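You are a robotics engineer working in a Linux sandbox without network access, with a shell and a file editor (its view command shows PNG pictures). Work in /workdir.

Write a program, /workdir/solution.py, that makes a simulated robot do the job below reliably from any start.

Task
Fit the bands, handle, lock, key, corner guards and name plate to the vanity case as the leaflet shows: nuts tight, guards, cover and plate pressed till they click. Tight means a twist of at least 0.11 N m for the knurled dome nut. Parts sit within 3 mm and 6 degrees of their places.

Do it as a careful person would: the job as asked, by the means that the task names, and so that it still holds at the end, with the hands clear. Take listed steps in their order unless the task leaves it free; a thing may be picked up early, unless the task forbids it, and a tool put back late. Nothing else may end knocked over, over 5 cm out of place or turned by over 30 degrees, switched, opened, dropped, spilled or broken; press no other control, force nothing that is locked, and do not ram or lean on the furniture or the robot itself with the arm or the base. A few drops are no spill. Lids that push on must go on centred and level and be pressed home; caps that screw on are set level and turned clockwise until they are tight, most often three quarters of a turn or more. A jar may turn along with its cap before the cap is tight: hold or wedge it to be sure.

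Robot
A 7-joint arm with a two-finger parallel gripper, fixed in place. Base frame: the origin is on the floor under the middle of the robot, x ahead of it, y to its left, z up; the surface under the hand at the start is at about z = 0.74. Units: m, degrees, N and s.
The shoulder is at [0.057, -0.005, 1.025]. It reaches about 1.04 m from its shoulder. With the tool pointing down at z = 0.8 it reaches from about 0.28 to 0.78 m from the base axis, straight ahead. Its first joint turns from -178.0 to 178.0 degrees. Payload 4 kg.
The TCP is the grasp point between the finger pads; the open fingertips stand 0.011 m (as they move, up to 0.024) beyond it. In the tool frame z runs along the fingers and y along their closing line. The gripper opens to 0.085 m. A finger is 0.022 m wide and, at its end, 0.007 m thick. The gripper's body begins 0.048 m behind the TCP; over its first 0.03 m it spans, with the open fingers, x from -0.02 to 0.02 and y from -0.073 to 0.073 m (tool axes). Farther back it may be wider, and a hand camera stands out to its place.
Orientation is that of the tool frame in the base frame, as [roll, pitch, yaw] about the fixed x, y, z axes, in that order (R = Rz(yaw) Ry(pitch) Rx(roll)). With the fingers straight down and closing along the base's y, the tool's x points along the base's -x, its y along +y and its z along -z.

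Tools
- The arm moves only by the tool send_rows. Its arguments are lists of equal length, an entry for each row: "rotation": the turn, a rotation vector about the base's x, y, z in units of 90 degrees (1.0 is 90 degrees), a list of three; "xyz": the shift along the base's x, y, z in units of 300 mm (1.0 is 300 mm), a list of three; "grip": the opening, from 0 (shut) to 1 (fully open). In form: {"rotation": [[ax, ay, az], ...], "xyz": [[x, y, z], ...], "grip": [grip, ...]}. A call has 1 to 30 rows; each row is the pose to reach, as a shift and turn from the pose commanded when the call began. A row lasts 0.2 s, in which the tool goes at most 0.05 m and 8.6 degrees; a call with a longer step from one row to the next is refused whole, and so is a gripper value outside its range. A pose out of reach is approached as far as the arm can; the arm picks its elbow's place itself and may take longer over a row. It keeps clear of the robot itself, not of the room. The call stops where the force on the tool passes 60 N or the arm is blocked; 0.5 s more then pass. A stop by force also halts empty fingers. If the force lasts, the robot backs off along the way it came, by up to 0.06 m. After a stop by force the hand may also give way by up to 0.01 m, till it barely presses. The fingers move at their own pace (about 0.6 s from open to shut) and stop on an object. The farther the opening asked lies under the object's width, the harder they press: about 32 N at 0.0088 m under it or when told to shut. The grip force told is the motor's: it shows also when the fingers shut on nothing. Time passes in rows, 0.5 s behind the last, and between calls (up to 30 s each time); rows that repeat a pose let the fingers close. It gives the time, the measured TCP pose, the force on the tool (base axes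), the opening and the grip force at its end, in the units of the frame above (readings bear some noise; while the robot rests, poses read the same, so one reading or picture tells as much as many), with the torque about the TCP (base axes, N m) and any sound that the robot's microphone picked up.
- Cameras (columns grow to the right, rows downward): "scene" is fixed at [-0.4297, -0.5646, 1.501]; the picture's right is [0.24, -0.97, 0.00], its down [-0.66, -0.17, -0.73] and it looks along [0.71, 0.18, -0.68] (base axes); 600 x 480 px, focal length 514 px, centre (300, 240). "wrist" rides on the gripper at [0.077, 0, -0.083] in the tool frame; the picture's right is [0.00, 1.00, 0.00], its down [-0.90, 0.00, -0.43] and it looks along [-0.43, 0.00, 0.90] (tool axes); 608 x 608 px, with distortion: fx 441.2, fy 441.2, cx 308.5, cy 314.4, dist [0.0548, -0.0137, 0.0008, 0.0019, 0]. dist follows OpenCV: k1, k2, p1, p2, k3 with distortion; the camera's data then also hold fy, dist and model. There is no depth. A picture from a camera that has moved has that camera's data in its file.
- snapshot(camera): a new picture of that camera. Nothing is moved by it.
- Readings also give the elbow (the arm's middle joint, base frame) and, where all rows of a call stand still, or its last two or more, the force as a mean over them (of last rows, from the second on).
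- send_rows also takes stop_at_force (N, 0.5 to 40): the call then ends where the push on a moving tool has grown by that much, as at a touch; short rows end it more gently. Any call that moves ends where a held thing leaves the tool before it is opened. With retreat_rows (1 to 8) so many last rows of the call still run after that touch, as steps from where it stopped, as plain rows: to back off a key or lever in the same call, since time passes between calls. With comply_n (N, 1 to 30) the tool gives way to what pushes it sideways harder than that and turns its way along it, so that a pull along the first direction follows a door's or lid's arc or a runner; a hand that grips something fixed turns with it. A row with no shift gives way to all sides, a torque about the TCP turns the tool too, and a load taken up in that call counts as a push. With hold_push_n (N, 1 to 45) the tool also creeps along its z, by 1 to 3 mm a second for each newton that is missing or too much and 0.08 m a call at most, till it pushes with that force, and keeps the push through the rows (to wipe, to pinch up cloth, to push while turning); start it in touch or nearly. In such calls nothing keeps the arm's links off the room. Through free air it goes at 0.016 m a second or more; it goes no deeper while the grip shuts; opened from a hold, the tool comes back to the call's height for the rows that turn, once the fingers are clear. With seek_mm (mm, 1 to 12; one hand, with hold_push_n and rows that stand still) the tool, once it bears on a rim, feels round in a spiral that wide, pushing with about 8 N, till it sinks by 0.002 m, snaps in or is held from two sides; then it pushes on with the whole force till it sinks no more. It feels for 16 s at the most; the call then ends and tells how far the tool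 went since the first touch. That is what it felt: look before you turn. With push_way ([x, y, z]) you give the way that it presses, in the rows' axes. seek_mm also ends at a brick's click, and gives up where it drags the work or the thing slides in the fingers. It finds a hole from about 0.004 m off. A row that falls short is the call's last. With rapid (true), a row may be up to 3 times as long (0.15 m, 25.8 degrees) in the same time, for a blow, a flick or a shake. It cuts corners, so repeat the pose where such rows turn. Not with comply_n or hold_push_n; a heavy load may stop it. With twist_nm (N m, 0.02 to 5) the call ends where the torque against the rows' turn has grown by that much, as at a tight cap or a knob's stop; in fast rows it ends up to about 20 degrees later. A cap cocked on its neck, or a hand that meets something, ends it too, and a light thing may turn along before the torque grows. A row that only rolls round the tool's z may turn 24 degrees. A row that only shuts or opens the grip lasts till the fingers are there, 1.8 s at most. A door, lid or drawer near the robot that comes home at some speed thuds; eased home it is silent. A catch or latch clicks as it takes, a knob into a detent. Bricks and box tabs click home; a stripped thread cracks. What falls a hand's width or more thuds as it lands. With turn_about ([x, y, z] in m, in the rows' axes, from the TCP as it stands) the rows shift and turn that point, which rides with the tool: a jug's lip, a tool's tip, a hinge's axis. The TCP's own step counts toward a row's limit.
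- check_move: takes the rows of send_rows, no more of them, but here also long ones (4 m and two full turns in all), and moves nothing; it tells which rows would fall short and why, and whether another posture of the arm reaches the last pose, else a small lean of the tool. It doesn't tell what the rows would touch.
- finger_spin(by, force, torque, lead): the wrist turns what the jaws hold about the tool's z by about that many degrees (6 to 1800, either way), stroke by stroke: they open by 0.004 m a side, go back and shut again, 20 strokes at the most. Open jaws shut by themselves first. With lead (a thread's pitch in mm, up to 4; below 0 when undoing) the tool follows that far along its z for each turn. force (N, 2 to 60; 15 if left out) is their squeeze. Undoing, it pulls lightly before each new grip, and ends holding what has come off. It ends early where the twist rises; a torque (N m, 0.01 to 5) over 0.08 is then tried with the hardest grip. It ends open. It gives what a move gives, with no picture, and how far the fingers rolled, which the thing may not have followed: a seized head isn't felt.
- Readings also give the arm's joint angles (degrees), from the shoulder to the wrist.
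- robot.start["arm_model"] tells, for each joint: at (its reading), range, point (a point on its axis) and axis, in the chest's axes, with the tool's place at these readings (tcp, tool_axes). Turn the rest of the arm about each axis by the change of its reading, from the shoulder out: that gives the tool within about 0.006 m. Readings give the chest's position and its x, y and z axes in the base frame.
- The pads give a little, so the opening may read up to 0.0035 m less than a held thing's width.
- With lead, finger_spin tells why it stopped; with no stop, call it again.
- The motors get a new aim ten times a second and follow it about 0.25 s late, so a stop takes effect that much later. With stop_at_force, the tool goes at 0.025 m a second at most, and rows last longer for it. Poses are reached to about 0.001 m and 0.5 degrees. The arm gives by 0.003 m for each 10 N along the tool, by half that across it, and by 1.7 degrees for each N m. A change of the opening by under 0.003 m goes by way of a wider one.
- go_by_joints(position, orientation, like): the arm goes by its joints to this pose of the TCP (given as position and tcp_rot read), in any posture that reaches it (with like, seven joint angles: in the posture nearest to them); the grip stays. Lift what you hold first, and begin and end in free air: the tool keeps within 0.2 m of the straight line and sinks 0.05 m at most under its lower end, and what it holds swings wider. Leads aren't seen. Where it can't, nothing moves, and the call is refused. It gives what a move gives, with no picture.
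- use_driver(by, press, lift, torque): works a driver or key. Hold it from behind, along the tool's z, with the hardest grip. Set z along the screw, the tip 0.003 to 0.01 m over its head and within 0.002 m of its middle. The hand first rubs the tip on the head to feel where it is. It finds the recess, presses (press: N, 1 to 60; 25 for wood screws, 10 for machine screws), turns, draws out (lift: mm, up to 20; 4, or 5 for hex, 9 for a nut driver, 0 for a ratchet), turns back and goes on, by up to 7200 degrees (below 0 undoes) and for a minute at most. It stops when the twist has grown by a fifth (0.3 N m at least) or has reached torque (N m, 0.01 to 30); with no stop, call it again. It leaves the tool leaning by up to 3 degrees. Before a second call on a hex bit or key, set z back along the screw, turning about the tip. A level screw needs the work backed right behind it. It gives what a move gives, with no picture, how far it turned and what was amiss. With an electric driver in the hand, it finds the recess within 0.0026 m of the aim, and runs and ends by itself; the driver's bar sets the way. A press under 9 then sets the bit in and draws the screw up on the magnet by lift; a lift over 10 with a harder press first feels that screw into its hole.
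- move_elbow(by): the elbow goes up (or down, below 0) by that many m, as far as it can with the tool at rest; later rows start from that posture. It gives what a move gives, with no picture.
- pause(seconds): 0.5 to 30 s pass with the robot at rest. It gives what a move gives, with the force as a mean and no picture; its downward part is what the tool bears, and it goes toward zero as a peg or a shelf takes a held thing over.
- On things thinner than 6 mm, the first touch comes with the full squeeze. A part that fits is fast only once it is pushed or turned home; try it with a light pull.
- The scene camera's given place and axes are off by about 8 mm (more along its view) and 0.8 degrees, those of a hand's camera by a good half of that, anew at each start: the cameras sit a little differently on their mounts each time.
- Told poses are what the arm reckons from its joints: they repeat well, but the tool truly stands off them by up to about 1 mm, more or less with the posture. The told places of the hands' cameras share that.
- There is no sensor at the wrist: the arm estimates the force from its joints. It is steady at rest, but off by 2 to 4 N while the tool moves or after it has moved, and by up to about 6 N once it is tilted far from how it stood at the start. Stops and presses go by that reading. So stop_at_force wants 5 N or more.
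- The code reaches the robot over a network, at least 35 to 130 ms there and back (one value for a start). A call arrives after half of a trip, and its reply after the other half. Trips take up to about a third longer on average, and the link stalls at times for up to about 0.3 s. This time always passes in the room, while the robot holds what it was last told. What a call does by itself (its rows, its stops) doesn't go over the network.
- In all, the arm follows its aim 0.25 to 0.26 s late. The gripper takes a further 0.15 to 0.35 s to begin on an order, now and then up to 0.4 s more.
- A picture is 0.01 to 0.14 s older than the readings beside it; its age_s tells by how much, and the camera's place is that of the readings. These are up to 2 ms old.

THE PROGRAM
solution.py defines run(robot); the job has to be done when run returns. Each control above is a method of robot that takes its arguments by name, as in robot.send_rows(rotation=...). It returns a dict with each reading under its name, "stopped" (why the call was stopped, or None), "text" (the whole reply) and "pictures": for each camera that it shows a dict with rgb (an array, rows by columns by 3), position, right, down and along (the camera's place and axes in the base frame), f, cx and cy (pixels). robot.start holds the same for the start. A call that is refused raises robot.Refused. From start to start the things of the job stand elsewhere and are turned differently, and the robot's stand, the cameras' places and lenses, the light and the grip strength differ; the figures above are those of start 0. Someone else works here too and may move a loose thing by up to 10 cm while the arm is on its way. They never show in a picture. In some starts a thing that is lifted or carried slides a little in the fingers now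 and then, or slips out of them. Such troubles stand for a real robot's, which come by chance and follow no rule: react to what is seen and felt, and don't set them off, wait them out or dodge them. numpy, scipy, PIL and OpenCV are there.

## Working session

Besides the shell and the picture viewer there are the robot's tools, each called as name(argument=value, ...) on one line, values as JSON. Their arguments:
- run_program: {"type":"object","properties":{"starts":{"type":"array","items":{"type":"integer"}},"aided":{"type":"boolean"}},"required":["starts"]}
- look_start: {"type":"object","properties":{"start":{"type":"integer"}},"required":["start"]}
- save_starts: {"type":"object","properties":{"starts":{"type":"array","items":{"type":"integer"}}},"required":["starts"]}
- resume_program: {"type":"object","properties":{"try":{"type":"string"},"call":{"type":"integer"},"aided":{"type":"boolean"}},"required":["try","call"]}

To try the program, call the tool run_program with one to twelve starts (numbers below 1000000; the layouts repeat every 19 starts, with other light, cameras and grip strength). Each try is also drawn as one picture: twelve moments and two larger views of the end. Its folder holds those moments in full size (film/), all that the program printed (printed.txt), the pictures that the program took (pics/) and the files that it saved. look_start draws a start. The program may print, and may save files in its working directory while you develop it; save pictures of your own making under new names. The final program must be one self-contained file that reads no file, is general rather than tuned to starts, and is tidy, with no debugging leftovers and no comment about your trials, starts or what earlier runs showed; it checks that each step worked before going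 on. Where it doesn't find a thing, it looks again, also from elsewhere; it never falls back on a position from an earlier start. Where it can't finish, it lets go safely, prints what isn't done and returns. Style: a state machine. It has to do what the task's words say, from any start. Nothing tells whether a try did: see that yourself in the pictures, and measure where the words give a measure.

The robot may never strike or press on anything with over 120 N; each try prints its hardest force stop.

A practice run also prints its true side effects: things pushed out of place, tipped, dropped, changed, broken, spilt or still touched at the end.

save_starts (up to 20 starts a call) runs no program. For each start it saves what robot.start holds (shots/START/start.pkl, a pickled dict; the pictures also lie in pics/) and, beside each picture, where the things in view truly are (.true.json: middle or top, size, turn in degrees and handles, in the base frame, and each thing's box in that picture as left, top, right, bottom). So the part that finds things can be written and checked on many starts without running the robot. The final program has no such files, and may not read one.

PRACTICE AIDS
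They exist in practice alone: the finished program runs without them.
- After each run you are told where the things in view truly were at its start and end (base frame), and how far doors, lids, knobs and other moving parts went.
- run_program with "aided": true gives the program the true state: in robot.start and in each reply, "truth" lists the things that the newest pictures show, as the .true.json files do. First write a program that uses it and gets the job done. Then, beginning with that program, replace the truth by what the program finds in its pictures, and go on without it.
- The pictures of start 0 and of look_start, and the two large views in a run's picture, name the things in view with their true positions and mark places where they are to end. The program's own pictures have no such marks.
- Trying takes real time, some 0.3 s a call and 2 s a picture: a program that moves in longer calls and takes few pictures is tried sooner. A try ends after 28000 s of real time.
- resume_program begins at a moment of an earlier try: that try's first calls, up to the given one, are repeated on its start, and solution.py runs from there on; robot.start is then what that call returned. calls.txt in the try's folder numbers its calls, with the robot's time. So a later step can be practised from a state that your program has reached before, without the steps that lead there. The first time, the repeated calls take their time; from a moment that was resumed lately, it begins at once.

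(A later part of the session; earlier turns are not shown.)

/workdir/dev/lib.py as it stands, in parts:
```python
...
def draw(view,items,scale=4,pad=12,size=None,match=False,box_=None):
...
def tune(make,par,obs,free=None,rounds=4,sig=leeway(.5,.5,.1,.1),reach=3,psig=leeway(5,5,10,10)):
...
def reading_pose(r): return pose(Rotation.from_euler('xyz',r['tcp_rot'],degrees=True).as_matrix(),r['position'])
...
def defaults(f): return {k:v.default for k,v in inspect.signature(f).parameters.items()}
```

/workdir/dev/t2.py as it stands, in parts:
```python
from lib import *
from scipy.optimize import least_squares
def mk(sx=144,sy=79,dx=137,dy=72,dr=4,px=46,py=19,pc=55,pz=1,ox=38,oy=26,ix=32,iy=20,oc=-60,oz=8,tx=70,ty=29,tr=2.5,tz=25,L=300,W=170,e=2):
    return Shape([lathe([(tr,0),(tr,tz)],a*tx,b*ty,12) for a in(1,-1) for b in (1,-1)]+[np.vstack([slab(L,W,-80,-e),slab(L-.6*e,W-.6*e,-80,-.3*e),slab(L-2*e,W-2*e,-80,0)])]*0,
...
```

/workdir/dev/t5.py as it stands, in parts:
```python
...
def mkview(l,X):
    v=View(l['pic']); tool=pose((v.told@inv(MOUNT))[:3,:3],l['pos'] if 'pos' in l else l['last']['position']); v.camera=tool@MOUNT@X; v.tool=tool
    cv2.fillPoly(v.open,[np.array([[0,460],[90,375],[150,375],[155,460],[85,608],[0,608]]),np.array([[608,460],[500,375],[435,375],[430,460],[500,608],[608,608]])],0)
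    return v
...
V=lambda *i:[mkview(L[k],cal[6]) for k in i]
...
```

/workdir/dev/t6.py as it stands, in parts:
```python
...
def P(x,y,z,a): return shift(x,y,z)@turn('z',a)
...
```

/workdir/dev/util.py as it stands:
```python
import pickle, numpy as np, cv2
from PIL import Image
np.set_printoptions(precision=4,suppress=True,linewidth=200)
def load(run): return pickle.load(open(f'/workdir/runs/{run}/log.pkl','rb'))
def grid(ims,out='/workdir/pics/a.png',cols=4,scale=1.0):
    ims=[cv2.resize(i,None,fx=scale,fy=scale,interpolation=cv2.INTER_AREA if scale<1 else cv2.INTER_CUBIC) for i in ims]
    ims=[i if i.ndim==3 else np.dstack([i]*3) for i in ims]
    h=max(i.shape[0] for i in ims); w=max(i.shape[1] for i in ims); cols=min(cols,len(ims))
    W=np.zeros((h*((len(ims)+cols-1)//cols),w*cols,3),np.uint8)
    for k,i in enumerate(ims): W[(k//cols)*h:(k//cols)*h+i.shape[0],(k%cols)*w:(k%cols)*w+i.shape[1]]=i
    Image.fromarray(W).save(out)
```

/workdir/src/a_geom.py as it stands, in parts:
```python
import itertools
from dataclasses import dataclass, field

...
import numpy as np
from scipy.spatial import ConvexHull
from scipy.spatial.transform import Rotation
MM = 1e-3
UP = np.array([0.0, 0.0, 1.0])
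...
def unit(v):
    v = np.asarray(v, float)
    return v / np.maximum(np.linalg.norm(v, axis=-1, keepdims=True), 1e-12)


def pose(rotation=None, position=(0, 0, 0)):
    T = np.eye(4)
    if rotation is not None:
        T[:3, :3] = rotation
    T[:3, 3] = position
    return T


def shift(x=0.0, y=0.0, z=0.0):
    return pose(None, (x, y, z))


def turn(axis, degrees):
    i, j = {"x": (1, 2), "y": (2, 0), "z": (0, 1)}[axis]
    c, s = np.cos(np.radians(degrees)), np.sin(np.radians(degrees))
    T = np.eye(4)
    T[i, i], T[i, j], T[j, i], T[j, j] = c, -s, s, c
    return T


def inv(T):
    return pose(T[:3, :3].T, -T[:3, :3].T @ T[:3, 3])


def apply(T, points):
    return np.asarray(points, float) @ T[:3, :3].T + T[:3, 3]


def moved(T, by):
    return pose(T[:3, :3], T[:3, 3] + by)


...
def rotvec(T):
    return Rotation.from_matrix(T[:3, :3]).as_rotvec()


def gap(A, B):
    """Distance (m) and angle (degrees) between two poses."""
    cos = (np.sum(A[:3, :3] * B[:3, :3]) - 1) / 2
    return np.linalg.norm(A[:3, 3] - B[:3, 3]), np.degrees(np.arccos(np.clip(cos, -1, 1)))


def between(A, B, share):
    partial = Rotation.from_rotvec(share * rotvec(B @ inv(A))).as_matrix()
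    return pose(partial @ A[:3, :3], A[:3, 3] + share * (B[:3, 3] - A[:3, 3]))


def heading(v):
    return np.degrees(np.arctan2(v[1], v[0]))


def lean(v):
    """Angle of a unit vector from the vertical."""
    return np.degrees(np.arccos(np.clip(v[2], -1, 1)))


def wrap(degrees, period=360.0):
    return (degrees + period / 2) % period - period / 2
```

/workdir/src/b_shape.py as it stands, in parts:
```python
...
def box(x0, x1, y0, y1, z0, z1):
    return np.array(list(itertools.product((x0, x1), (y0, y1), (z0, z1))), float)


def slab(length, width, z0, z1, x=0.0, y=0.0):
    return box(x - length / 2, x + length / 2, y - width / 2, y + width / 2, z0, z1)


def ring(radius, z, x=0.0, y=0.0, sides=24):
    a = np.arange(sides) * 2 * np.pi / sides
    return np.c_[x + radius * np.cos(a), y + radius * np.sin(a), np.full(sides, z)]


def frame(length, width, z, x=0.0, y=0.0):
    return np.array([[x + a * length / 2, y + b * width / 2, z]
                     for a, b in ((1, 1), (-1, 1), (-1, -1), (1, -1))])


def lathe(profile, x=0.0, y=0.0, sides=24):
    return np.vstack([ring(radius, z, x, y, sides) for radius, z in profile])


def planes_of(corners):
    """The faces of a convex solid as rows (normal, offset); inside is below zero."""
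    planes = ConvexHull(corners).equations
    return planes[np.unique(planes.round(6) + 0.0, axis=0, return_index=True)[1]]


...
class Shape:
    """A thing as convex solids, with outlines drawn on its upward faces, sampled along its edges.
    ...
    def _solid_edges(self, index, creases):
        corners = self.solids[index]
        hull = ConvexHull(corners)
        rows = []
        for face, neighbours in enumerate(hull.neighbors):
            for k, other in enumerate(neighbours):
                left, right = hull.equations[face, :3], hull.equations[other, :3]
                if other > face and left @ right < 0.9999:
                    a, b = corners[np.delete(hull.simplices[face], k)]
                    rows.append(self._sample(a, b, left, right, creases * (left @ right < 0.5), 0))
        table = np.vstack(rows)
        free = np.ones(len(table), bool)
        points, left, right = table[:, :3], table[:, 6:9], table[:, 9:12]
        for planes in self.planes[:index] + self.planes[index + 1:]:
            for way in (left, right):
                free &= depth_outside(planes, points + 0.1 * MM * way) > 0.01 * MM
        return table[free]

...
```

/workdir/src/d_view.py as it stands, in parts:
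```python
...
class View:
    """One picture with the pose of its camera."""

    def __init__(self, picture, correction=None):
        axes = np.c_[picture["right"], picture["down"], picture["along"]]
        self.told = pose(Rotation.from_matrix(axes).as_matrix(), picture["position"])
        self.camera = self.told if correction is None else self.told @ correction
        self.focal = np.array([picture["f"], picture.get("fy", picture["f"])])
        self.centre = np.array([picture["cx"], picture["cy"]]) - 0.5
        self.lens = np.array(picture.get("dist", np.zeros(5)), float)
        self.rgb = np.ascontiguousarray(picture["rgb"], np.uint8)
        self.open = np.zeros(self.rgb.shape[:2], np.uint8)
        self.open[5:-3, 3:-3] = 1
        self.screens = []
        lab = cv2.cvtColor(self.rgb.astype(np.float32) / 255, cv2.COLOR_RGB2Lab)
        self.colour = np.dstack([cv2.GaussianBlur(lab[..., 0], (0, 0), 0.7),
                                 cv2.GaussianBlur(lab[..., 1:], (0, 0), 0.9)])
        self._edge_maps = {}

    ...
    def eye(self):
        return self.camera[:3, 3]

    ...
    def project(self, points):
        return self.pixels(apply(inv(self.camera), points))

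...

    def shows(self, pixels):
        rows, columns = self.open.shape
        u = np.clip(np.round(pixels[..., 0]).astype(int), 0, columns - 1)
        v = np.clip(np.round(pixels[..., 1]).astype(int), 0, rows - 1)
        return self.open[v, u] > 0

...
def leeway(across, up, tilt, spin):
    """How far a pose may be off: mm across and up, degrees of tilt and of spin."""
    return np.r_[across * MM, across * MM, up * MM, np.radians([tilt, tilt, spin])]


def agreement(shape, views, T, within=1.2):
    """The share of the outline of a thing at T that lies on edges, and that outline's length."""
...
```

View /workdir/pics/a.png

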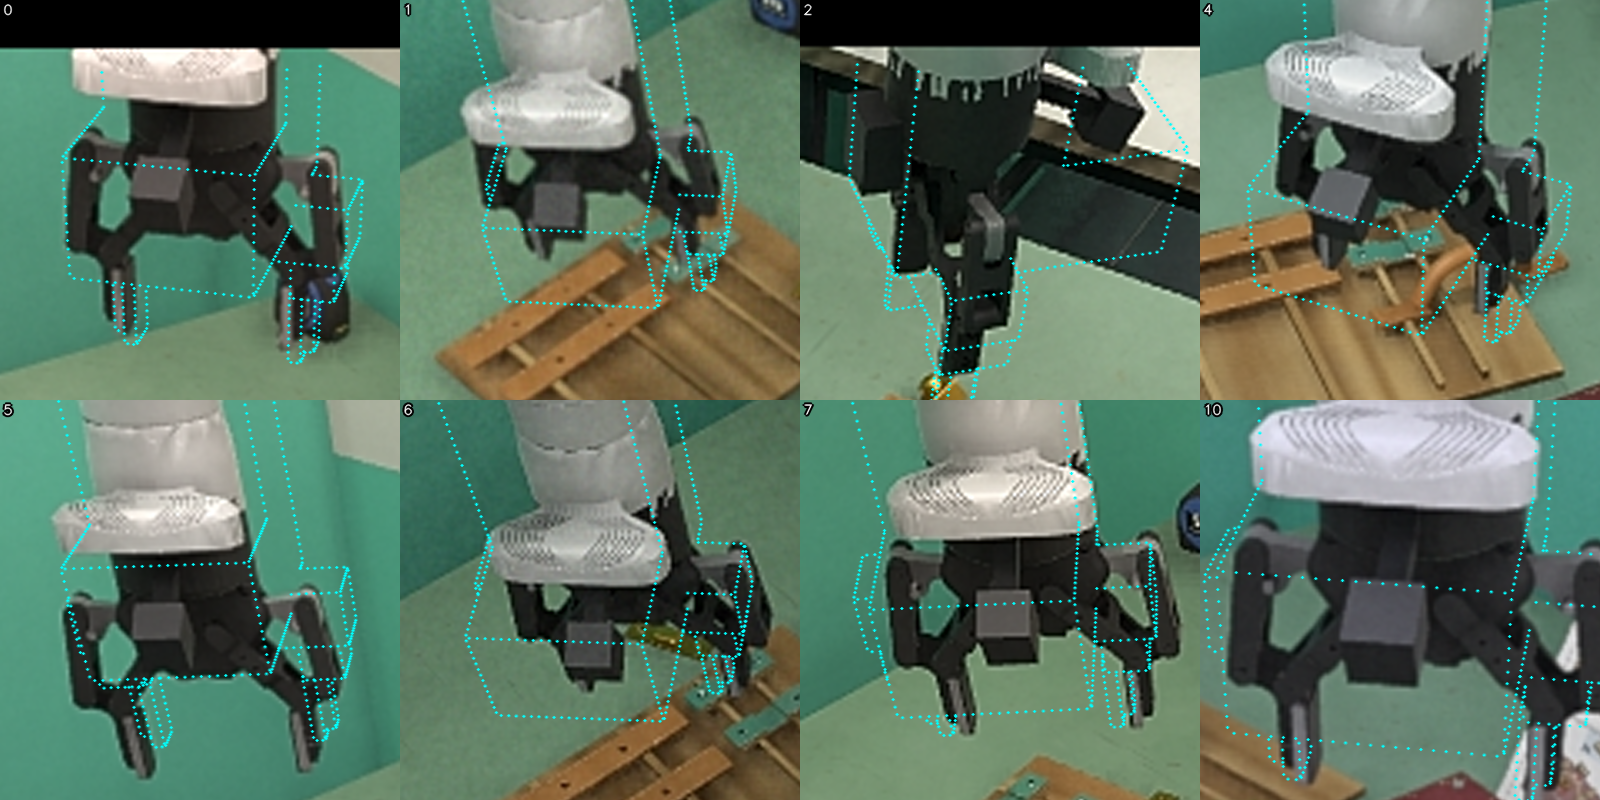

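```bash
cd /workdir && sed -i 's/> 0.01 \* MM/> 0.06 * MM/' src/b_shape.py && cat > dev/t9.py <<'E'
from t6 import *
s=pickle.load(open('shots/0/start.pkl','rb')); print(s['arm_model'])
print([ (pickle.load(open(f'shots/{i}/start.pkl','rb'))['chest position']) for i in (1,5,9,16)])
def mkh(L=89.7,W=18.2,h=4,l0=44,lip=84.3,H=8,R=6.9,a=50,b=38,z0=4,p=1.0,q=1.0):
    t=np.linspace(0,np.pi,13); path=np.c_[a*np.sign(np.cos(t))*abs(np.cos(t))**q,z0+b*abs(np.sin(t))**p]; tg=unit(np.gradient(path,axis=0)); c=ring(R,0,sides=16)
    hoops=[np.c_[p[0]+c[:,0]*t[1],c[:,1],p[1]-c[:,0]*t[0]] for p,t in zip(path,tg)]
    return Shape([box(s*l0,s*L,-W/2,W/2,0,h) for s in(1,-1)]+[box(s*lip,s*L,-W/2,W/2,h,H) for s in(1,-1)]+[np.vstack(p) for p in zip(hoops,hoops[1:])],spacing=1.5,creases=.3)
vs=V(31,32,33,34,35,36,29); f=fit(mkh(),vs,P(.524,-.092,.758,-45),leeway(1,.5,1,1),(5,3,2)); print(f.score)
par,out=tune(mkh,defaults(mkh),[[vs,f.pose]],'L W h l0 lip H R a b p q'.split(),rounds=10,reach=6,sig=leeway(.3,.3,.05,.05),psig=leeway(2,.2,2,2))
print(ps(out[0][1]),[round(agreement(mkh(**par),[v],T)[0],2) for v,T in out])
grid([draw(v,[(mkh(**par),T)],size=600) for v,T in out[:6]],cols=3)
E
./py dev/t9.py
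```

```text
{'at': [-32.22, 26.33, 20.33, 67.5, -8.81, 87.48, -129.0], 'range': [[-175.0, 175.0], [-126.0, 126.0], [-175.0, 175.0], [2.0, 145.0], [-175.0, 175.0], [-117.0, 117.0], [-175.0, 175.0]], 'point': [[0.06, 0.0, -0.1284], [0.0571, -0.0045, 0.0], [0.1327, -0.0597, 0.1886], [0.2165, -0.1054, 0.3761], [0.3525, -0.2632, 0.3666], [0.4193, -0.3453, 0.3622], [0.4196, -0.3456, 0.1947]], 'axis': [[0.0, 0.0, 1.0], [0.5332, 0.846, 0.0], [-0.3752, 0.2365, -0.8963], [0.7634, 0.6273, -0.1541], [-0.6294, 0.776, 0.0412], [0.7767, 0.6299, -0.0011], [-0.0009, 0.0029, 1.0]], 'slides': [False, False, False, False, False, False, False], 'tcp': [0.4197, -0.3461, 0.0527], 'tool_axes': [[-1.0, -0.0007, -0.0009], [-0.0007, 1.0, -0.0029], [0.0009, -0.0029, -1.0]]}
[[-0.0, 0.0, 1.0248], [0.0001, 0.0, 1.0248], [0.0001, 0.0001, 1.0247], [-0.0, 0.0, 1.0248]]
0.5228504528729675/workdir/dev/t9.py:5: RuntimeWarning: divide by zero encountered in power
  t=np.linspace(0,np.pi,13); path=np.c_[a*np.sign(np.cos(t))*abs(np.cos(t))**q,z0+b*abs(np.sin(t))**p]; tg=unit(np.gradient(path,axis=0)); c=ring(R,0,sides=16)
/workdir/src/a_geom.py:17: RuntimeWarning: invalid value encountered in divide
  return v / np.maximum(np.linalg.norm(v, axis=-1, keepdims=True), 1e-12)
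Traceback (most recent call last):
  File "/workdir/dev/t9.py", line 9, in <module>
    par,out=tune(mkh,defaults(mkh),[[vs,f.pose]],'L W h l0 lip H R a b p q'.split(),rounds=10,reach=6,sig=leeway(.3,.3,.05,.05),psig=leeway(2,.2,2,2))
            ~~~~^^^^^^^^^^^^^^^^^^^^^^^^^^^^^^^^^^^^^^^^^^^^^^^^^^^^^^^^^^^^^^^^^^^^^^^^^^^^^^^^^^^^^^^^^^^^^^^^^^^^^^^^^^^^^^^^^^^^^^^^^^^^^^^^^^^^^^
  File "/workdir/dev/lib.py", line 27, in tune
    sh=make(**par); alts=[make(**{**par,k:par[k]+0.2}) for k in free]; J=[];r=[];W=[]; iv=0
  File "/workdir/dev/t9.py", line 7, in mkh
    return Shape([box(s*l0,s*L,-W/2,W/2,0,h) for s in(1,-1)]+[box(s*lip,s*L,-W/2,W/2,h,H) for s in(1,-1)]+[np.vstack(p) for p in zip(hoops,hoops[1:])],spacing=1.5,creases=.3)
  File "/workdir/src/b_shape.py", line 55, in __init__
    self.planes = [planes_of(s) for s in self.solids]
                   ~~~~~~~~~^^^
  File "/workdir/src/b_shape.py", line 27, in planes_of
    planes = ConvexHull(corners).equations
             ~~~~~~~~~~^^^^^^^^^
  File "scipy/spatial/_qhull.pyx", line 2492, in scipy.spatial._qhull.ConvexHull.__init__
  File "scipy/spatial/_qhull.pyx", line 284, in scipy.spatial._qhull._Qhull.__init__
ValueError: Points cannot contain NaN
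```

```bash
cd /workdir && cat > dev/t9.py <<'E'
from t6 import *
def mkh(L=89.7,W=18.2,h=4,l0=44,lip=84.3,H=8,R=6.9,a0=50,a1=50,a2=48,a3=45,a4=43,a5=42,a6=42):
    r=np.array([a0,a1,a2,a3,a4,a5,a6,a5,a4,a3,a2,a1,a0]); t=np.radians([4,17,31,45,60,75,90,105,120,135,149,163,176]); path=np.c_[r*np.cos(t),r*np.sin(t)]; tg=unit(np.gradient(path,axis=0)); c=ring(R,0,sides=16)
    hoops=[np.c_[p[0]+c[:,0]*t[1],c[:,1],p[1]-c[:,0]*t[0]] for p,t in zip(path,tg)]
    return Shape([box(s*l0,s*L,-W/2,W/2,0,h) for s in(1,-1)]+[box(s*lip,s*L,-W/2,W/2,h,H) for s in(1,-1)]+[np.vstack(p) for p in zip(hoops,hoops[1:])],spacing=1.5,creases=.3)
vs=V(31,32,33,34,35,36,29); f=fit(mkh(),vs,P(.524,-.092,.758,-45),leeway(1,.5,1,1),(5,3,2)); print(f.score)
par,out=tune(mkh,defaults(mkh),[[vs,f.pose]],None,rounds=10,reach=8,sig=leeway(.3,.3,.05,.05),psig=leeway(2,.2,2,2))
print(ps(out[0][1]),[round(agreement(mkh(**par),[v],T)[0],2) for v,T in out])
grid([draw(v,[(mkh(**par),T)],size=560) for v,T in out[:6]],cols=3)
E
./py dev/t9.py
```

```text
0.4901274539458224
L=89.52(0.11), W=17.67(0.05), h=2.95(0.13), l0=44.14(0.08), lip=84.35(0.11), H=6.78(0.14), R=6.92(0.01), a0=50.35(0.11), a1=49.77(0.14), a2=48.80(0.12), a3=47.42(0.13), a4=44.64(0.14), a5=41.63(0.13), a6=40.24(0.15) | med res 0.32
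[523.3 -92.5 758.3] yaw -45.0 tilt 0.1 [np.float64(0.69), np.float64(0.69), np.float64(0.64), np.float64(0.73), np.float64(0.63), np.float64(0.63), np.float64(0.71)]
```

View /workdir/pics/a.png

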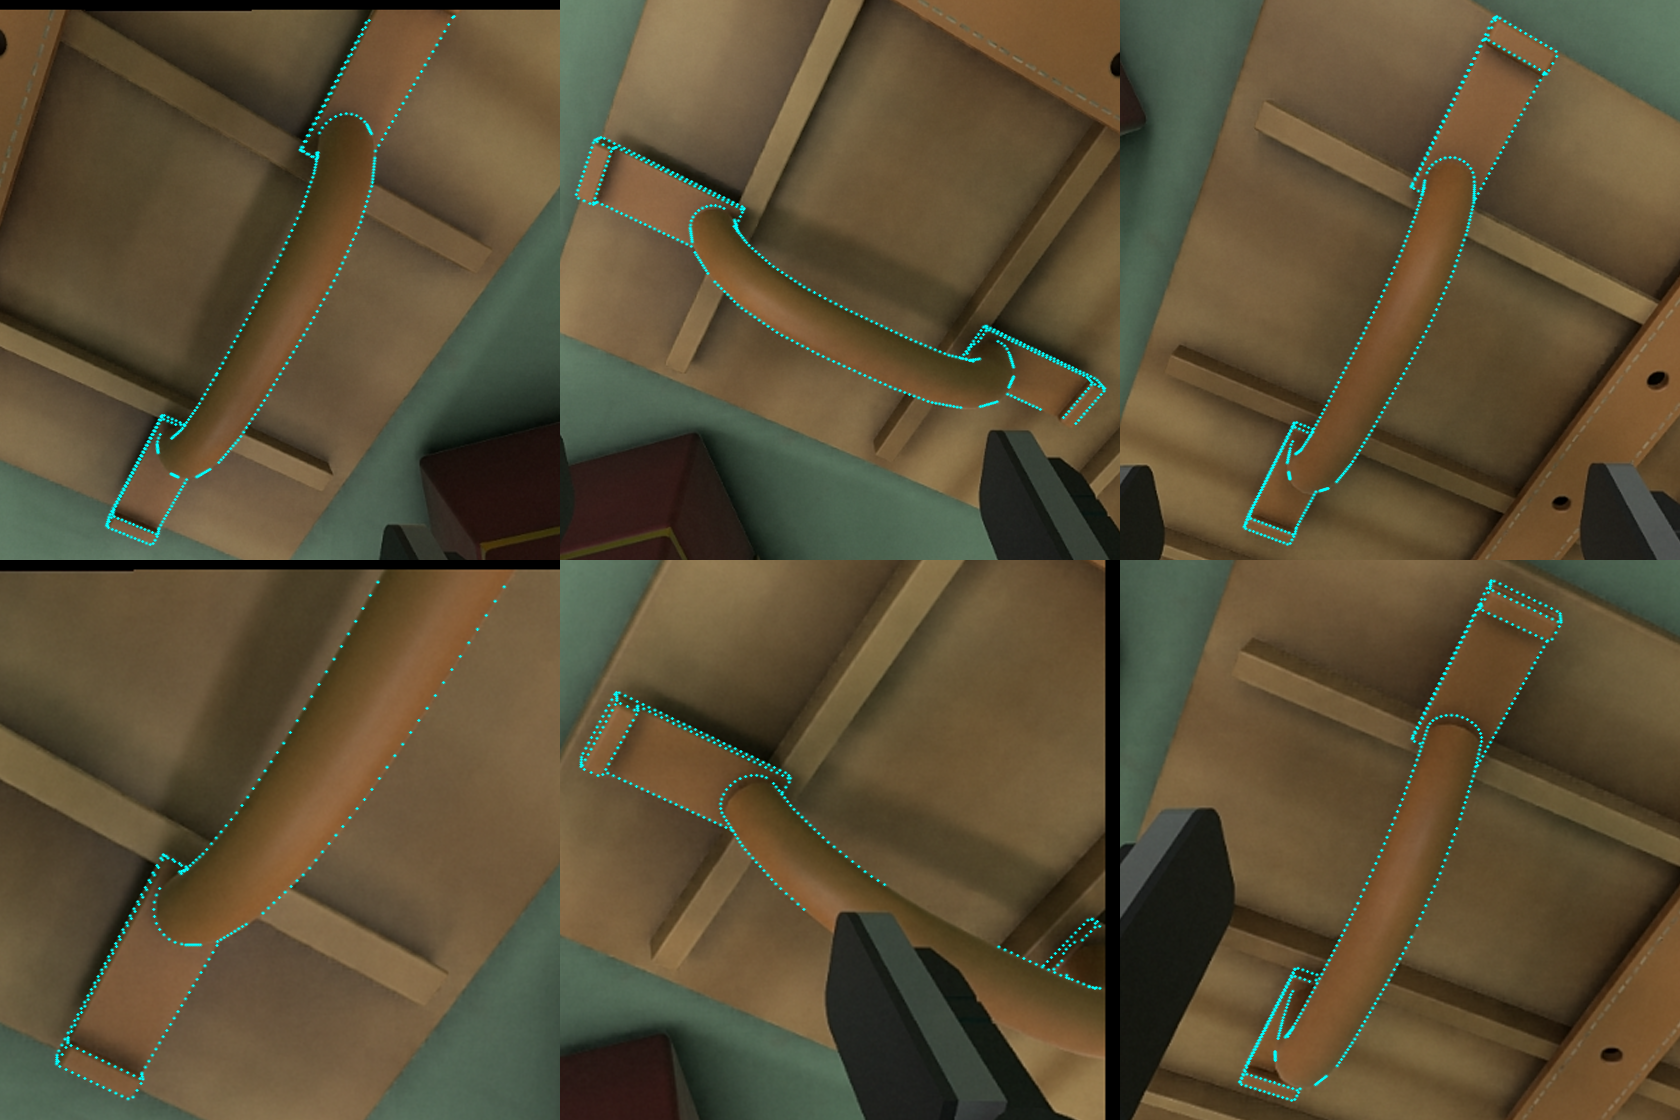

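```bash
cd /workdir && cat > src/c_parts.py <<'E'
# ---------------------------------------------------------------- the kit (sizes in mm)

@dataclass
class Pinch:
    """A way to have a part between the pads."""
    centre: tuple           # the point midway between the pads
    spin: float             # the closing line, as a turn of the part's y about its z
    width: float
    depth: float            # how far past the centre the fingertips should reach
    floor: float = None     # a level of the part that the fingertips have to stay above
    cost: float = 0.0

    @property
    def axes(self):
        return shift(*np.multiply(self.centre, MM)) @ turn("z", self.spin) @ turn("x", 180)


@dataclass(eq=False)
class Kind:
    name: str
    shape: Shape
    material: str
    symmetry: float         # the turn about z after which the part is the same; 0 if it is round
    pinches: list
    weight_at: tuple
    entry: float            # how far over its seat it first meets the case
    fastening: str = None

    def __post_init__(self):
        self.rests = resting_poses(self.shape, np.multiply(self.weight_at, MM), self.symmetry)

    def twins(self, T):
        """All poses in which the part stands as it does at T."""
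        return [T @ turn("z", a) for a in np.arange(0, 360, self.symmetry or 15)]

    def misfit(self, A, B):
        """Distance and angle between two poses of the part, its symmetry allowed for."""
        distance = np.linalg.norm(apply(A, self.shape.middle) - apply(B, self.shape.middle))
        if not self.symmetry:
            return distance, lean(A[:3, :3].T @ B[:3, 2])
        return distance, min(gap(A, twin)[1] for twin in self.twins(B))


def resting_poses(shape, weight_at, symmetry):
    """The ways in which a thing lies steadily on the plane z = 0, the most upright one first."""
    ups = []
    for plane in sorted(planes_of(shape.corners), key=lambda p: p[2]):
        up = -plane[:3]
        T = pose(Rotation.align_vectors([UP], [up])[0].as_matrix())
        T = moved(T, -apply(T, weight_at))
        corners = apply(T, shape.corners)
        height = -corners[:, 2].min()
        feet = corners[corners[:, 2] < 0.2 * MM - height, :2]
        steady = -ConvexHull(feet).equations[:, 2].max() > 0.06 * height
        spins = np.arange(0, 360, symmetry or 5)
        if steady and all(up @ apply(turn("z", a), other) < 0.985 for other, _ in ups for a in spins):
            ups.append((up, moved(T, np.r_[-apply(T, shape.middle)[:2], height])))
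    return [T for _, T in ups]


def guard_shape():
    wall = np.array([[x, y, z] for x in (0, 3)
                     for y, z in ((3, 0), (-27.5, 0), (-27.5, -10), (-17.8, -17.8), (3, -17.8))])
    top = np.array([[x, y, z] for z in (0, 3)
                    for x, y in ((3, 3), (-27.5, 3), (-27.5, -18.5), (-18.5, -27.5), (3, -27.5))])
    knob = lathe([(9.47, 3), (9.47, 11.25), (6.5, 14.7), (3.9, 15.5), (0.5, 16)], -13.75, -13.75)
    return Shape([top, wall, wall[:, [1, 0, 2]], knob], spacing=1)


def handle_shape():
    angle = np.radians([4, 17, 31, 45, 60, 75, 90, 105, 120, 135, 149, 163, 176])
    radius = np.array([50.35, 49.8, 48.8, 47.4, 44.65, 41.65, 40.25])
    path = np.r_[radius, radius[-2::-1]][:, None] * np.c_[np.cos(angle), np.sin(angle)] + (0, 0.3)
    section = ring(6.9, 0, sides=16)
    hoops = [np.c_[x + section[:, 0] * dz, section[:, 1], z - section[:, 0] * dx]
             for (x, z), (dx, dz) in zip(path, unit(np.gradient(path, axis=0)))]
    tabs = [box(s * 44.1, s * 89.6, -8.9, 8.9, 0, 3.4) for s in (1, -1)]
    lips = [box(s * 84.3, s * 89.6, -8.9, 8.9, 3.4, 7.2) for s in (1, -1)]
    return Shape(tabs + lips + [np.vstack(pair) for pair in zip(hoops, hoops[1:])], creases=0.3)


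def key_shape():
    head = np.array([[s * x, y, z] for s in (1, -1) for y in (-1.1, 1.1)
                     for x, z in ((4.1, 15.7), (10.7, 23.3), (10.7, 32.4), (7.1, 36))])
    return Shape([head, slab(8.2, 2.2, 0, 15.7)], spacing=1, creases=1)


def stud_holes(z):
    return [ring(3.27, z, 0, y) for y in (-28, 28)]


GUARD = Kind("corner guard", guard_shape(), "brass", 360,
             [Pinch((-13.75, -13.75, 8), a, 19, 4, 3) for a in range(0, 180, 15)]
             + [Pinch((-12.25, -12.25, -3), 45, 43.5, 8, cost=2)]
             + [Pinch((-12.25, -4, -1), 90, 31, 8, cost=2), Pinch((-4, -12.25, -1), 0, 31, 8, cost=2)],
             (-9.5, -9.5, 0.5), 18, "press")
BAND = Kind("band", Shape([slab(27.5, 169.3, 0, 4)], stud_holes(4),
                          [np.array([[x, -80, 4], [x, 80, 4]]) for x in (-11.25, 11.25)]), "leather", 180,
            [Pinch((0, y, 2), 90, 28, 2, cost=abs(y) / 15) for y in (0, -15, 15)], (0, 0, 2), 23)
SADDLE = Kind("saddle", Shape([box(-10.85, 10.85, s * 9.85, s * 38.75, 0, 7.75) for s in (1, -1)]
                              + [slab(21.7, 19.7, 0, 3.3)], stud_holes(7.75), spacing=1), "steel", 180,
              [Pinch((0, 0, 2), 90, 22, 2), Pinch((0, 0, 4), 0, 78, 4, cost=3)], (0, 0, 3.6), 19)
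HANDLE = Kind("handle", handle_shape(), "leather", 180,
              [Pinch((0, 0, 40.5), 0, 14, 9)], (0, 0, 22), 5)
BRIDGE = Kind("bridge", Shape([slab(19.8, 77.6, 0, 3.5), np.vstack([slab(14, 19.4, 3.5, 10.5), slab(11, 16.4, 3.5, 12)])],
                              stud_holes(3.5), spacing=1), "brass", 180,
              [Pinch((0, 0, 8), 90, 14, 4, 3.5), Pinch((0, 0, 2), 90, 20, 2, cost=1),
               Pinch((0, 0, 2), 0, 78, 4, cost=3)], (0, 0, 3.6), 11)
NUT = Kind("nut", Shape([lathe([(8.93, 0), (8.93, 9), (6.6, 12.65), (3.8, 14.7), (0.5, 15.6)])], spacing=1), "brass", 0,
           [Pinch((0, 0, 5.5), a, 18, 3.5) for a in range(0, 180, 15)], (0, 0, 6.5), 8, "screw")
BARREL = Kind("lock barrel", Shape([slab(29.2, 17.2, 0, 9.1), slab(18.3, 12.3, 9.1, 20.7)], [frame(9.5, 3.6, 20.7)],
                                   spacing=1, creases=1), "dark", 180,
              [Pinch((0, 0, 16), 0, 12.5, 5, 9.5), Pinch((0, 0, 16), 90, 18.5, 5, 9.5, cost=0.3),
               Pinch((0, 0, 5), 90, 30, 5, cost=2), Pinch((0, 0, 5), 0, 18, 5, cost=2)], (0, 0, 8.3), 10)
PLATE = Kind("name plate", Shape([slab(49.5, 23.5, 0, 7)], [frame(42.1, 16.1, 7)], spacing=1), "brass", 180,
             [Pinch((0, 0, 4), 0, 24, 3), Pinch((0, 0, 4), 90, 50, 3, cost=0.5)], (0, 0, 4), 3, "press")
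COVER = Kind("lock cover", Shape([slab(42.3, 30.4, 0, 13.4)], [frame(20.7, 14.85, 13.4)], spacing=1), "brass", 180,
             [Pinch((0, 0, 8), 0, 31, 5), Pinch((0, 0, 8), 90, 43, 5, cost=0.3)], (0, 0, 8), 21, "press")
KEY = Kind("key", key_shape(), "steel", 180,
           [Pinch((0, 0, 29), 0, 2.2, 7), Pinch((0, 0, 28), 90, 21.5, 5, cost=2)], (0, 0, 22), 12)

CASE_SIZE = np.array([300, 170, 85])
STUDS = [(x, y) for x in (-70, 70) for y in (-28, 28)]
LOCK_Y, PLATE_Y = -56, 54
CASE = Shape([lathe([(2.5, 0), (2.5, 19.8), (1.7, 22.5)], x, y, 12) for x, y in STUDS],
             [ring(4, 0.2, x, y) for x in (-135.9, 135.9) for y in (-70.95, 70.95)]
             + [frame(44.4, 18.4, 2.8, 0, PLATE_Y), frame(36.3, 24.3, 9.45, 0, LOCK_Y), frame(30.9, 18.9, 9.45, 0, LOCK_Y)],
             [frame(286, 156, 0)], [slab(36.3, 24.3, 0, 9.45, 0, LOCK_Y)], spacing=2)
CASE_BODY = Shape([slab(*CASE_SIZE[:2], -CASE_SIZE[2], 0), *(solid / MM for solid in CASE.solids)], spacing=3)


def seat(x, y, z, spin=0):
    return shift(x * MM, y * MM, z * MM) @ turn("z", spin)


LEAFLET_STEPS = (
    [(GUARD, seat(x, y, 0, spin)) for x, y, spin in ((150, 85, 0), (-150, 85, 90), (-150, -85, 180), (150, -85, 270))]
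    + [(BAND, seat(x, 0, 0)) for x in (-70, 70)]
    + [(SADDLE, seat(x, 0, 4)) for x in (-70, 70)]
    + [(HANDLE, seat(0, 0, 7.4))]
    + [(BRIDGE, seat(x, 0, 11.8)) for x in (-70, 70)]
    + [(NUT, seat(x, y, 15.3)) for x, y in STUDS]
    + [(BARREL, seat(0, LOCK_Y, 0)), (PLATE, seat(0, PLATE_Y, 0)), (COVER, seat(0, LOCK_Y, 0)), (KEY, seat(0, LOCK_Y, 9))])


E
cat > dev/t10.py <<'E'
from lib import *
for k in (GUARD,BAND,SADDLE,HANDLE,BRIDGE,NUT,BARREL,PLATE,COVER,KEY):
    print(k.name,len(k.shape.point),[(round(lean(T[:3,2])),round(heading(T[2,:3]))) for T in k.rests])
E
time ./py dev/t10.py
```

```text
corner guard 999 [(42, 45), (90, 0), (90, 90), (90, -90), (90, 180), (114, 45), (131, -90), (131, 180)]
band 1012 [(0, 0), (90, 0), (180, 0)]
saddle 544 [(0, 0), (90, 0), (90, 90), (180, 0)]
handle 1920 [(0, 0), (93, 90)]
bridge 616 [(0, 0), (113, 0), (180, 0)]
nut 648 [(0, 0), (90, 7), (122, -53), (144, 52), (165, -128)]
lock barrel 356 [(0, 0), (90, 90), (102, 90), (115, 0), (180, 0)]
name plate 440 [(0, 0), (90, 0), (90, 90), (180, 0)]
lock cover 412 [(0, 0), (90, 0), (90, 90), (180, 0)]
key 220 [(74, 0), (90, 90), (180, 0)]
real	0m0.797s
user	0m0.916s
sys	0m0.044s
```

```bash
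cd /workdir && python3 - <<'E'
import re
s=open('src/c_parts.py').read()
a=s.index('def resting_poses'); b=s.index('def guard_shape')
s=s[:a]+s[b:]
s=s.replace('''    weight_at: tuple
''','''    rests: list             # how it can lie: the lean of its z, and the heading in it of the side that is up
''').replace('''    def __post_init__(self):
        self.rests = resting_poses(self.shape, np.multiply(self.weight_at, MM), self.symmetry)

''','''    def lying(self, tilt, side):
        """The pose in which it leans so, with its middle over the origin and its foot at z = 0."""
        T = turn("y", -tilt) @ turn("z", -side) @ shift(*-self.shape.middle)
        return moved(T, -UP * apply(T, self.shape.corners)[:, 2].min())

''')
for o,n in (('(-9.5, -9.5, 0.5)','[(42.2, 45), (131, 180), (131, 270), (116, 45), (146, 225), (90, 0), (90, 90), (90, 180), (90, 270)]'),
 ('(0, 0, 2), 23','[(0, 0)], 23'),('(0, 0, 3.6), 19','[(0, 0), (180, 0), (90, 0)], 19'),('(0, 0, 22), 5','[(0, 0), (93, 90)], 5'),
 ('(0, 0, 3.6), 11','[(0, 0), (180, 0), (113, 0)], 11'),('(0, 0, 6.5), 8','[(0, 0), (90, 0)], 8'),
 ('(0, 0, 8.3), 10','[(0, 0), (96, 90), (115, 0), (180, 0)], 10'),('(0, 0, 4), 3, "press"','[(0, 0), (180, 90), (90, 90)], 3, "press"'),
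 ('(0, 0, 8), 21, "press"','[(0, 0), (180, 90), (90, 90), (90, 0)], 21, "press"'),('(0, 0, 22), 12','[(0, 0), (90, 90)], 12')):
    assert o in s,o; s=s.replace(o,n)
open('src/c_parts.py','w').write(s)
E
cat > src/e_arm.py <<'E'
# ---------------------------------------------------------------- the arm and what it may run into

SHOULDER = np.array([0.06, 0.0, 1.025])
UPPER_ARM, FOREARM, HAND_LENGTH = 0.4208, 0.3143, 0.3095
WRIST_REACH = (0.262, 0.718)
JOINT_LIMITS = np.array([170, 115, 170, 143, 150, 113, 163])
CAMERA_MOUNT = shift(0.077, 0, -0.083) @ turn("y", -25.47) @ turn("z", 90)
WIDE_OPEN = 85.0
PAD_HALF_WIDTH, PAD_THICKNESS = 11.0, 6.7


def joints_for(T):
    """Joint angles with the elbow up for a pose of the tool, or None if it is out of easy reach."""
    wrist = T[:3, 3] - HAND_LENGTH * T[:3, 2] - SHOULDER
    d = np.linalg.norm(wrist)
    if not WRIST_REACH[0] < d < WRIST_REACH[1] or np.hypot(*wrist[:2]) < 0.17:
        return None
    q1 = heading(wrist)
    q2 = lean(wrist / d) - np.degrees(np.arccos((UPPER_ARM ** 2 - FOREARM ** 2 + d * d) / (2 * d * UPPER_ARM)))
    q4 = np.degrees(np.arccos((d * d - UPPER_ARM ** 2 - FOREARM ** 2) / (2 * UPPER_ARM * FOREARM)))
    forearm = turn("z", q1) @ turn("y", q2 + q4)
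    hand = forearm[:3, :3].T @ T[:3, 2]
    q5, q6 = -heading(hand), lean(hand)
    flange = forearm @ turn("z", -q5) @ turn("y", q6)
    q = np.array([q1, q2, 0.0, q4, q5, q6, wrap(180 - heading(flange[:3, :3].T @ T[:3, 0]))])
    return q if q6 > 15 and np.all(np.abs(q) < JOINT_LIMITS) else None


def tool_at(q):
    return (shift(*SHOULDER) @ turn("z", q[0]) @ turn("y", q[1]) @ shift(z=UPPER_ARM)
            @ turn("z", -q[2]) @ turn("y", q[3]) @ shift(z=FOREARM)
            @ turn("z", -q[4]) @ turn("y", q[5]) @ shift(z=HAND_LENGTH) @ turn("z", 180 - q[6]))


def raised(T, z):
    """The pose lifted to at least z, and drawn in or out as far as the arm needs for that."""
    T = moved(T, UP * max(z - T[2, 3], 0))
    wrist = T[:3, 3] - HAND_LENGTH * T[:3, 2] - SHOULDER
    out = unit(wrist * (1, 1, 0))
    for step in sorted(np.arange(-0.2, 0.12, 0.01), key=abs):
        if joints_for(moved(T, step * out)) is not None:
            return moved(T, step * out)
    return None


def fingertip(opening):
    """How far the fingertips stand beyond the TCP (mm)."""
    return np.sqrt(57.15 ** 2 - (opening / 2 - 5.5) ** 2) - 32.15


def finger_boxes(opening):
    """Pad, finger and links of either side in the tool's frame, as rows of x0, x1, y0, y1, z0, z1 (mm)."""
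    tip, pad = fingertip(opening), opening / 2
    side = np.array([[-PAD_HALF_WIDTH, PAD_HALF_WIDTH, pad, pad + PAD_THICKNESS, tip - 38, tip],
                     [-7.5, 7.5, pad + 6, pad + 13, tip - 45, tip - 5],
                     [-19.5, 19.5, pad, pad + 29, -60, tip - 37]])
    return np.vstack([side, side[:, [0, 1, 3, 2, 4, 5]] * (1, 1, -1, -1, 1, 1)])


HAND_BOXES = np.array([[-23, 23, -76, 76, -105, -45],       # the gripper's body
                       [-42, 42, -45, 45, -150, -76],       # its housing
                       [-50, 50, -50, 50, -365, -135],      # the wrist
                       [55, 106, -20, 20, -125, -72],       # the camera
                       [0, 82, -50, 50, -190, -118]])       # its bracket


@dataclass(eq=False)
class Thing:
    shape: Shape
    pose: np.ndarray

    @property
    def middle(self):
        return apply(self.pose, self.shape.middle)

    @property
    def planes(self):
        back = inv(self.pose)
        return [planes @ back for planes in self.shape.planes]


class Room:
    """The table and the things on it, as obstacles to the hand."""

    def __init__(self, table, things):
        self.table, self.things = table, things
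        points = np.vstack([apply(thing.pose, thing.shape.point) for thing in things])
        self.points = points[np.unique(np.round(points / (2.5 * MM)), axis=0, return_index=True)[1]]
        self.blocks = np.array([planes for thing in things for planes in thing.planes if len(planes) == 6])

    def clearance(self, T, opening, load=None):
        """The least gap (mm) between the hand at T, with the corners of a load, and the obstacles."""
        boxes = np.vstack([finger_boxes(opening), HAND_BOXES]) * MM
        if load is not None:
            boxes = np.vstack([boxes, np.c_[load.min(axis=0), load.max(axis=0)].ravel()])
        corners = apply(T, boxes[:, list(itertools.product((0, 1), (2, 3), (4, 5)))].reshape(-1, 3))
        least = min(corners[:, 2].min() - self.table, 0.05,
                    (self.blocks[..., :3] @ corners.T + self.blocks[..., 3:]).max(axis=1).min())
        low, high = boxes[:, ::2], boxes[:, 1::2]
        points = apply(inv(T), self.points)
        points = points[np.all((points > low.min(axis=0) - least) & (points < high.max(axis=0) + least), axis=1)]
        if least > 0 and len(points):
            least = min(least, np.maximum(low[:, None] - points, points - high[:, None]).max(axis=2).min())
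        return least / MM

    def passable(self, path, opening, load, margin):
        """Whether a row of poses keeps the margin (mm), or near its ends no less than they do."""
        first, last = (self.clearance(T, opening, load) for T in (path[0], path[-1]))
        for T in path[1:-1]:
            allowed = min(margin, first - 0.5 + 100 * gap(T, path[0])[0], last - 0.5 + 100 * gap(T, path[-1])[0])
            if self.clearance(T, opening, load) < allowed:
                return False
        return True

    def screens(self, eye, middle, radius):
        """The solids that may hide from the eye what lies within the radius of the middle."""
        sight = middle - eye
        found = []
        for thing in self.things:
            share = np.clip((thing.middle - eye) @ sight / (sight @ sight), 0, 1)
            if np.linalg.norm(eye + share * sight - thing.middle) < thing.shape.radius + radius:
                found += thing.planes
        return found


class Setback(Exception):
    """A step has not worked out."""


def straight(A, B, step=0.02, degrees=5.0):
    distance, angle = gap(A, B)
    n = int(np.ceil(max(distance / step, angle / degrees, 1)))
    return [between(A, B, k / n) for k in range(n + 1)]


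def swing(q0, q1):
    n = int(np.abs(q1 - q0).max() / 2.5) + 1
    return [tool_at(q0 + (q1 - q0) * k / n) for k in range(n + 1)]


class Arm:
    def __init__(self, robot):
        self.robot = robot
        self.reading = robot.start
        self.asked = WIDE_OPEN
        self.camera_error = np.eye(4)
        self.load = None

    @property
    def pose(self):
        return pose(Rotation.from_euler("xyz", self.reading["tcp_rot"], degrees=True).as_matrix(),
                    self.reading["position"])

    @property
    def joints(self):
        return np.array(self.reading["joint angles"], float)

    @property
    def opening(self):
        return float(np.clip(self.reading["gripper_width"] / MM, 0, WIDE_OPEN))

    @property
    def force(self):
        return np.array(self.reading["wrist_force"], float)

    @property
    def stopped(self):
        return self.reading["stopped"] or ""

    def heard(self, sound):
        return sound in self.reading["text"]

    def follow(self, path, **options):
        """Go through the poses, the first of which stands for the present one; tell if nothing stopped that."""
        for first in range(0, len(path) - 1, 30):
            start, rows = path[first], path[first + 1:first + 31]
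            self.reading = self.robot.send_rows(
                rotation=[(rotvec(T @ inv(start)) / (np.pi / 2)).tolist() for T in rows],
                xyz=[((T[:3, 3] - start[:3, 3]) / 0.3).tolist() for T in rows],
                grip=[self.asked / WIDE_OPEN] * len(rows), **options)
            if self.stopped:
                return False
        return True

    def line(self, T, step=0.03, **options):
        return self.follow(straight(self.pose, T, step, 7.0), **options)

    def settle(self, T):
        """Go to a pose nearby and take out what the joints fall short by."""
        for _ in range(3):
            distance, angle = gap(self.pose, T)
            if distance < 0.15 * MM and angle < 0.2:
                break
            if not self.follow(straight(self.pose, T, 0.02, 6.0) + [T]):
                raise Setback(self.stopped)

    def grip(self, opening):
        self.asked = float(np.clip(opening, 0, WIDE_OPEN))
        self.follow([self.pose] * 2)

    def jump(self, T, q):
        """Go by the joints; tell if the arm has taken that on."""
        try:
            self.reading = self.robot.go_by_joints(
                position=T[:3, 3].tolist(), like=q.tolist(),
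                orientation=Rotation.from_matrix(T[:3, :3]).as_euler("xyz", degrees=True).tolist())
        except self.robot.Refused:
            return False
        return True

    def _short_way(self, A, B, room):
        """The straight way between two poses, if the joints can follow it and nothing is in it."""
        path = straight(A, B)
        joints = [joints_for(T) for T in path[1:]]
        if any(q is None for q in joints) or np.abs(np.diff(joints, axis=0)).max(initial=0) > 25:
            return False
        return room.passable(path, self.opening, self.load, 10)

    def _route(self, goal, room):
        """Poses in free air between which the arm can swing, from over where it is to over the goal."""
        here = self.pose
        for height in (0.17, 0.24, 0.31, 0.38):
            ends = [raised(T, room.table + height) for T in (here, goal)]
            if any(T is None for T in ends):
                continue
            if not (self._short_way(here, ends[0], room) and self._short_way(goal, ends[1], room)):
                continue
            q0, q1 = (joints_for(T) for T in ends)
            drawn_in = [tool_at(np.array([q[0], 14, 0, 76, 0, 90, q[6]])) for q in (q0, q1)]
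            for stops in ([], drawn_in[:1], drawn_in[1:], drawn_in):
                route = [ends[0], *stops, ends[1]]
                if all(room.passable(swing(joints_for(A), joints_for(B)), self.opening, self.load, 40)
                       for A, B in zip(route, route[1:])):
                    return route
        raise Setback("there is no free way for the hand")

    def travel(self, goal, room):
        """Bring the tool to a pose through free air."""
        q = joints_for(goal)
        if q is None:
            raise Setback("the place is out of reach")
        if np.abs(q - self.joints).max() > 50 or not self._short_way(self.pose, goal, room):
            route = self._route(goal, room)
            if gap(self.pose, route[0])[0] > 2 * MM and not self.line(route[0]):
                raise Setback(self.stopped)
            for T in route[1:]:
                if not self.jump(T, joints_for(T)):
                    self.follow([self.pose] + swing(self.joints, joints_for(T))[1:])
                if self.stopped:
                    raise Setback(self.stopped)
        distance, angle = gap(self.pose, goal)
        if (distance > 2 * MM or angle > 1) and not self.line(goal):
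            raise Setback(self.stopped)
        distance, angle = gap(self.pose, goal)
        if distance > 5 * MM or angle > 3:
            raise Setback("the arm has fallen short of its aim")

    def look(self):
        """A new picture of the hand's camera, with the fingers left out."""
        view = View(self.robot.snapshot(camera="wrist")["pictures"]["wrist"])
        view.tool = pose((view.camera @ inv(CAMERA_MOUNT))[:3, :3], self.reading["position"])
        view.camera = view.tool @ CAMERA_MOUNT @ self.camera_error
        view.fingers = [apply(view.tool, box(*b) * MM) for b in finger_boxes(self.opening)]
        view.blank(view.fingers)
        return view


E
python3 - <<'E'
s=open('/workdir/src/d_view.py').read()
s=s.replace('''    def __init__(self, picture, correction=None):''','''    def __init__(self, picture):''')
s=s.replace('''        self.told = pose(Rotation.from_matrix(axes).as_matrix(), picture["position"])
        self.camera = self.told if correction is None else self.told @ correction
''','''        self.camera = pose(Rotation.from_matrix(axes).as_matrix(), picture["position"])
        self.tool, self.fingers = None, []
''')
s=s.replace('''        self.open = np.zeros(self.rgb.shape[:2], np.uint8)
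        self.open[5:-3, 3:-3] = 1
''','''        self.whole = np.pad(np.ones(np.subtract(self.rgb.shape[:2], (8, 6)), np.uint8), ((5, 3), (3, 3)))
        self.open = self.whole.copy()
''')
s=s.replace('''    def shows(self''','''    def cover_of(self, solids):
        """The mask of the pixels that convex solids cover."""
        mask = np.zeros_like(self.whole)
        for corners in solids:
            cv2.fillConvexPoly(mask, cv2.convexHull(np.round(self.project(corners)).astype(np.int32)), 1)
        return mask

    def blank(self, solids):
        self.open = self.open & (1 - cv2.dilate(self.cover_of(solids), np.ones((9, 9), np.uint8)))

    def screened(self, screens):
        """The same picture, in which these solids hide what is behind them."""
        view = copy.copy(self)
        view.screens = screens
        return view

    def among_fingers(self):
        """The same picture, for a thing in the hand."""
        view = self.screened([planes_of(corners) for corners in self.fingers])
        view.open, view._edge_maps = self.whole, {}
        return view

    def shows(self''')
open('/workdir/src/d_view.py','w').write(s)
s=open('/workdir/src/a_geom.py').read()
s=s.replace('import itertools\nfrom dataclasses import dataclass, field','import copy\nimport heapq\nimport itertools\nfrom dataclasses import dataclass, field').replace('from scipy.spatial import ConvexHull','from scipy.optimize import least_squares\nfrom scipy.spatial import ConvexHull')
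open('/workdir/src/a_geom.py','w').write(s)
s=open('/workdir/dev/t5.py').read().replace('v.told@inv','v.camera@inv'); open('/workdir/dev/t5.py','w').write(s)
E
cat > dev/t10.py <<'E'
from lib import *
cal=pickle.load(open('dev/cal006.pkl','rb'))
def mkv(l,X):
    class R: 
        start=l['last']
        def snapshot(s,camera): return dict(pictures=dict(wrist=l['pic']))
    a=Arm(R()); a.camera_error=X; return a.look()
if __name__=='__main__':
    ims=[]
    L=load('006_start0')
    for l in L[-5:-1]:
        v=mkv(l,cal[0]); im=v.rgb.copy(); im[cv2.Canny(v.open*255,1,1)>0]=(0,255,255); ims.append(im)
    grid(ims,cols=4,scale=.7)
    for l in L[1:12]:
        T=reading_pose(l['last']); print(gap(T,tool_at(l['last']['joint angles'])),joints_for(T) is not None and (joints_for(T)-l['last']['joint angles']).round(1))
E
./py dev/t10.py
```

```text
(np.float64(0.001800381360722582), np.float64(0.07364646231972503)) [-0.5 -0.  -0.8  0.  -0.  -0.  -0.2]
(np.float64(0.001626144596657149), np.float64(0.0975940816325732)) [-0.7  0.  -0.9 -0.  -0.1 -0.1 -0.1]
(np.float64(0.0014806367184836793), np.float64(0.12953008959073803)) [-3.6  0.1 -3.3 -0.1 -0.8 -0.1  0.7]
(np.float64(0.0014864514390186732), np.float64(0.08671957412646494)) [-4.4  0.2 -3.8 -0.2 -1.1  0.1  1. ]
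(np.float64(0.000947096245180299), np.float64(0.03928242728906369)) [-1.   0.  -2.1 -0.   1.6 -0.  -1.1]
(np.float64(0.0014113320542013393), np.float64(0.029042953653005518)) [ 1.2  0.   2.   0.1 -1.4 -0.1  0.7]
(np.float64(0.0017548189468947193), np.float64(0.10735684146375846)) [ 0.4  0.   0.4  0.  -0.2  0.   0. ]
(np.float64(0.0019676822387995423), np.float64(0.13493066787189895)) [ 0.3 -0.   0.2 -0.  -0.2  0.   0.1]
(np.float64(0.0018522043745990613), np.float64(0.11070846997947624)) [ 0.3 -0.   0.3  0.1 -0.2 -0.1 -0. ]
(np.float64(0.0010402241327929272), np.float64(0.0522371509649569)) [ 0.5 -0.   0.8  0.  -0.5  0.   0.3]
(np.float64(0.0011430449792248448), np.float64(0.15821660749021665)) [-1.3  0.1 -2.  -0.   1.   0.  -1. ]
```

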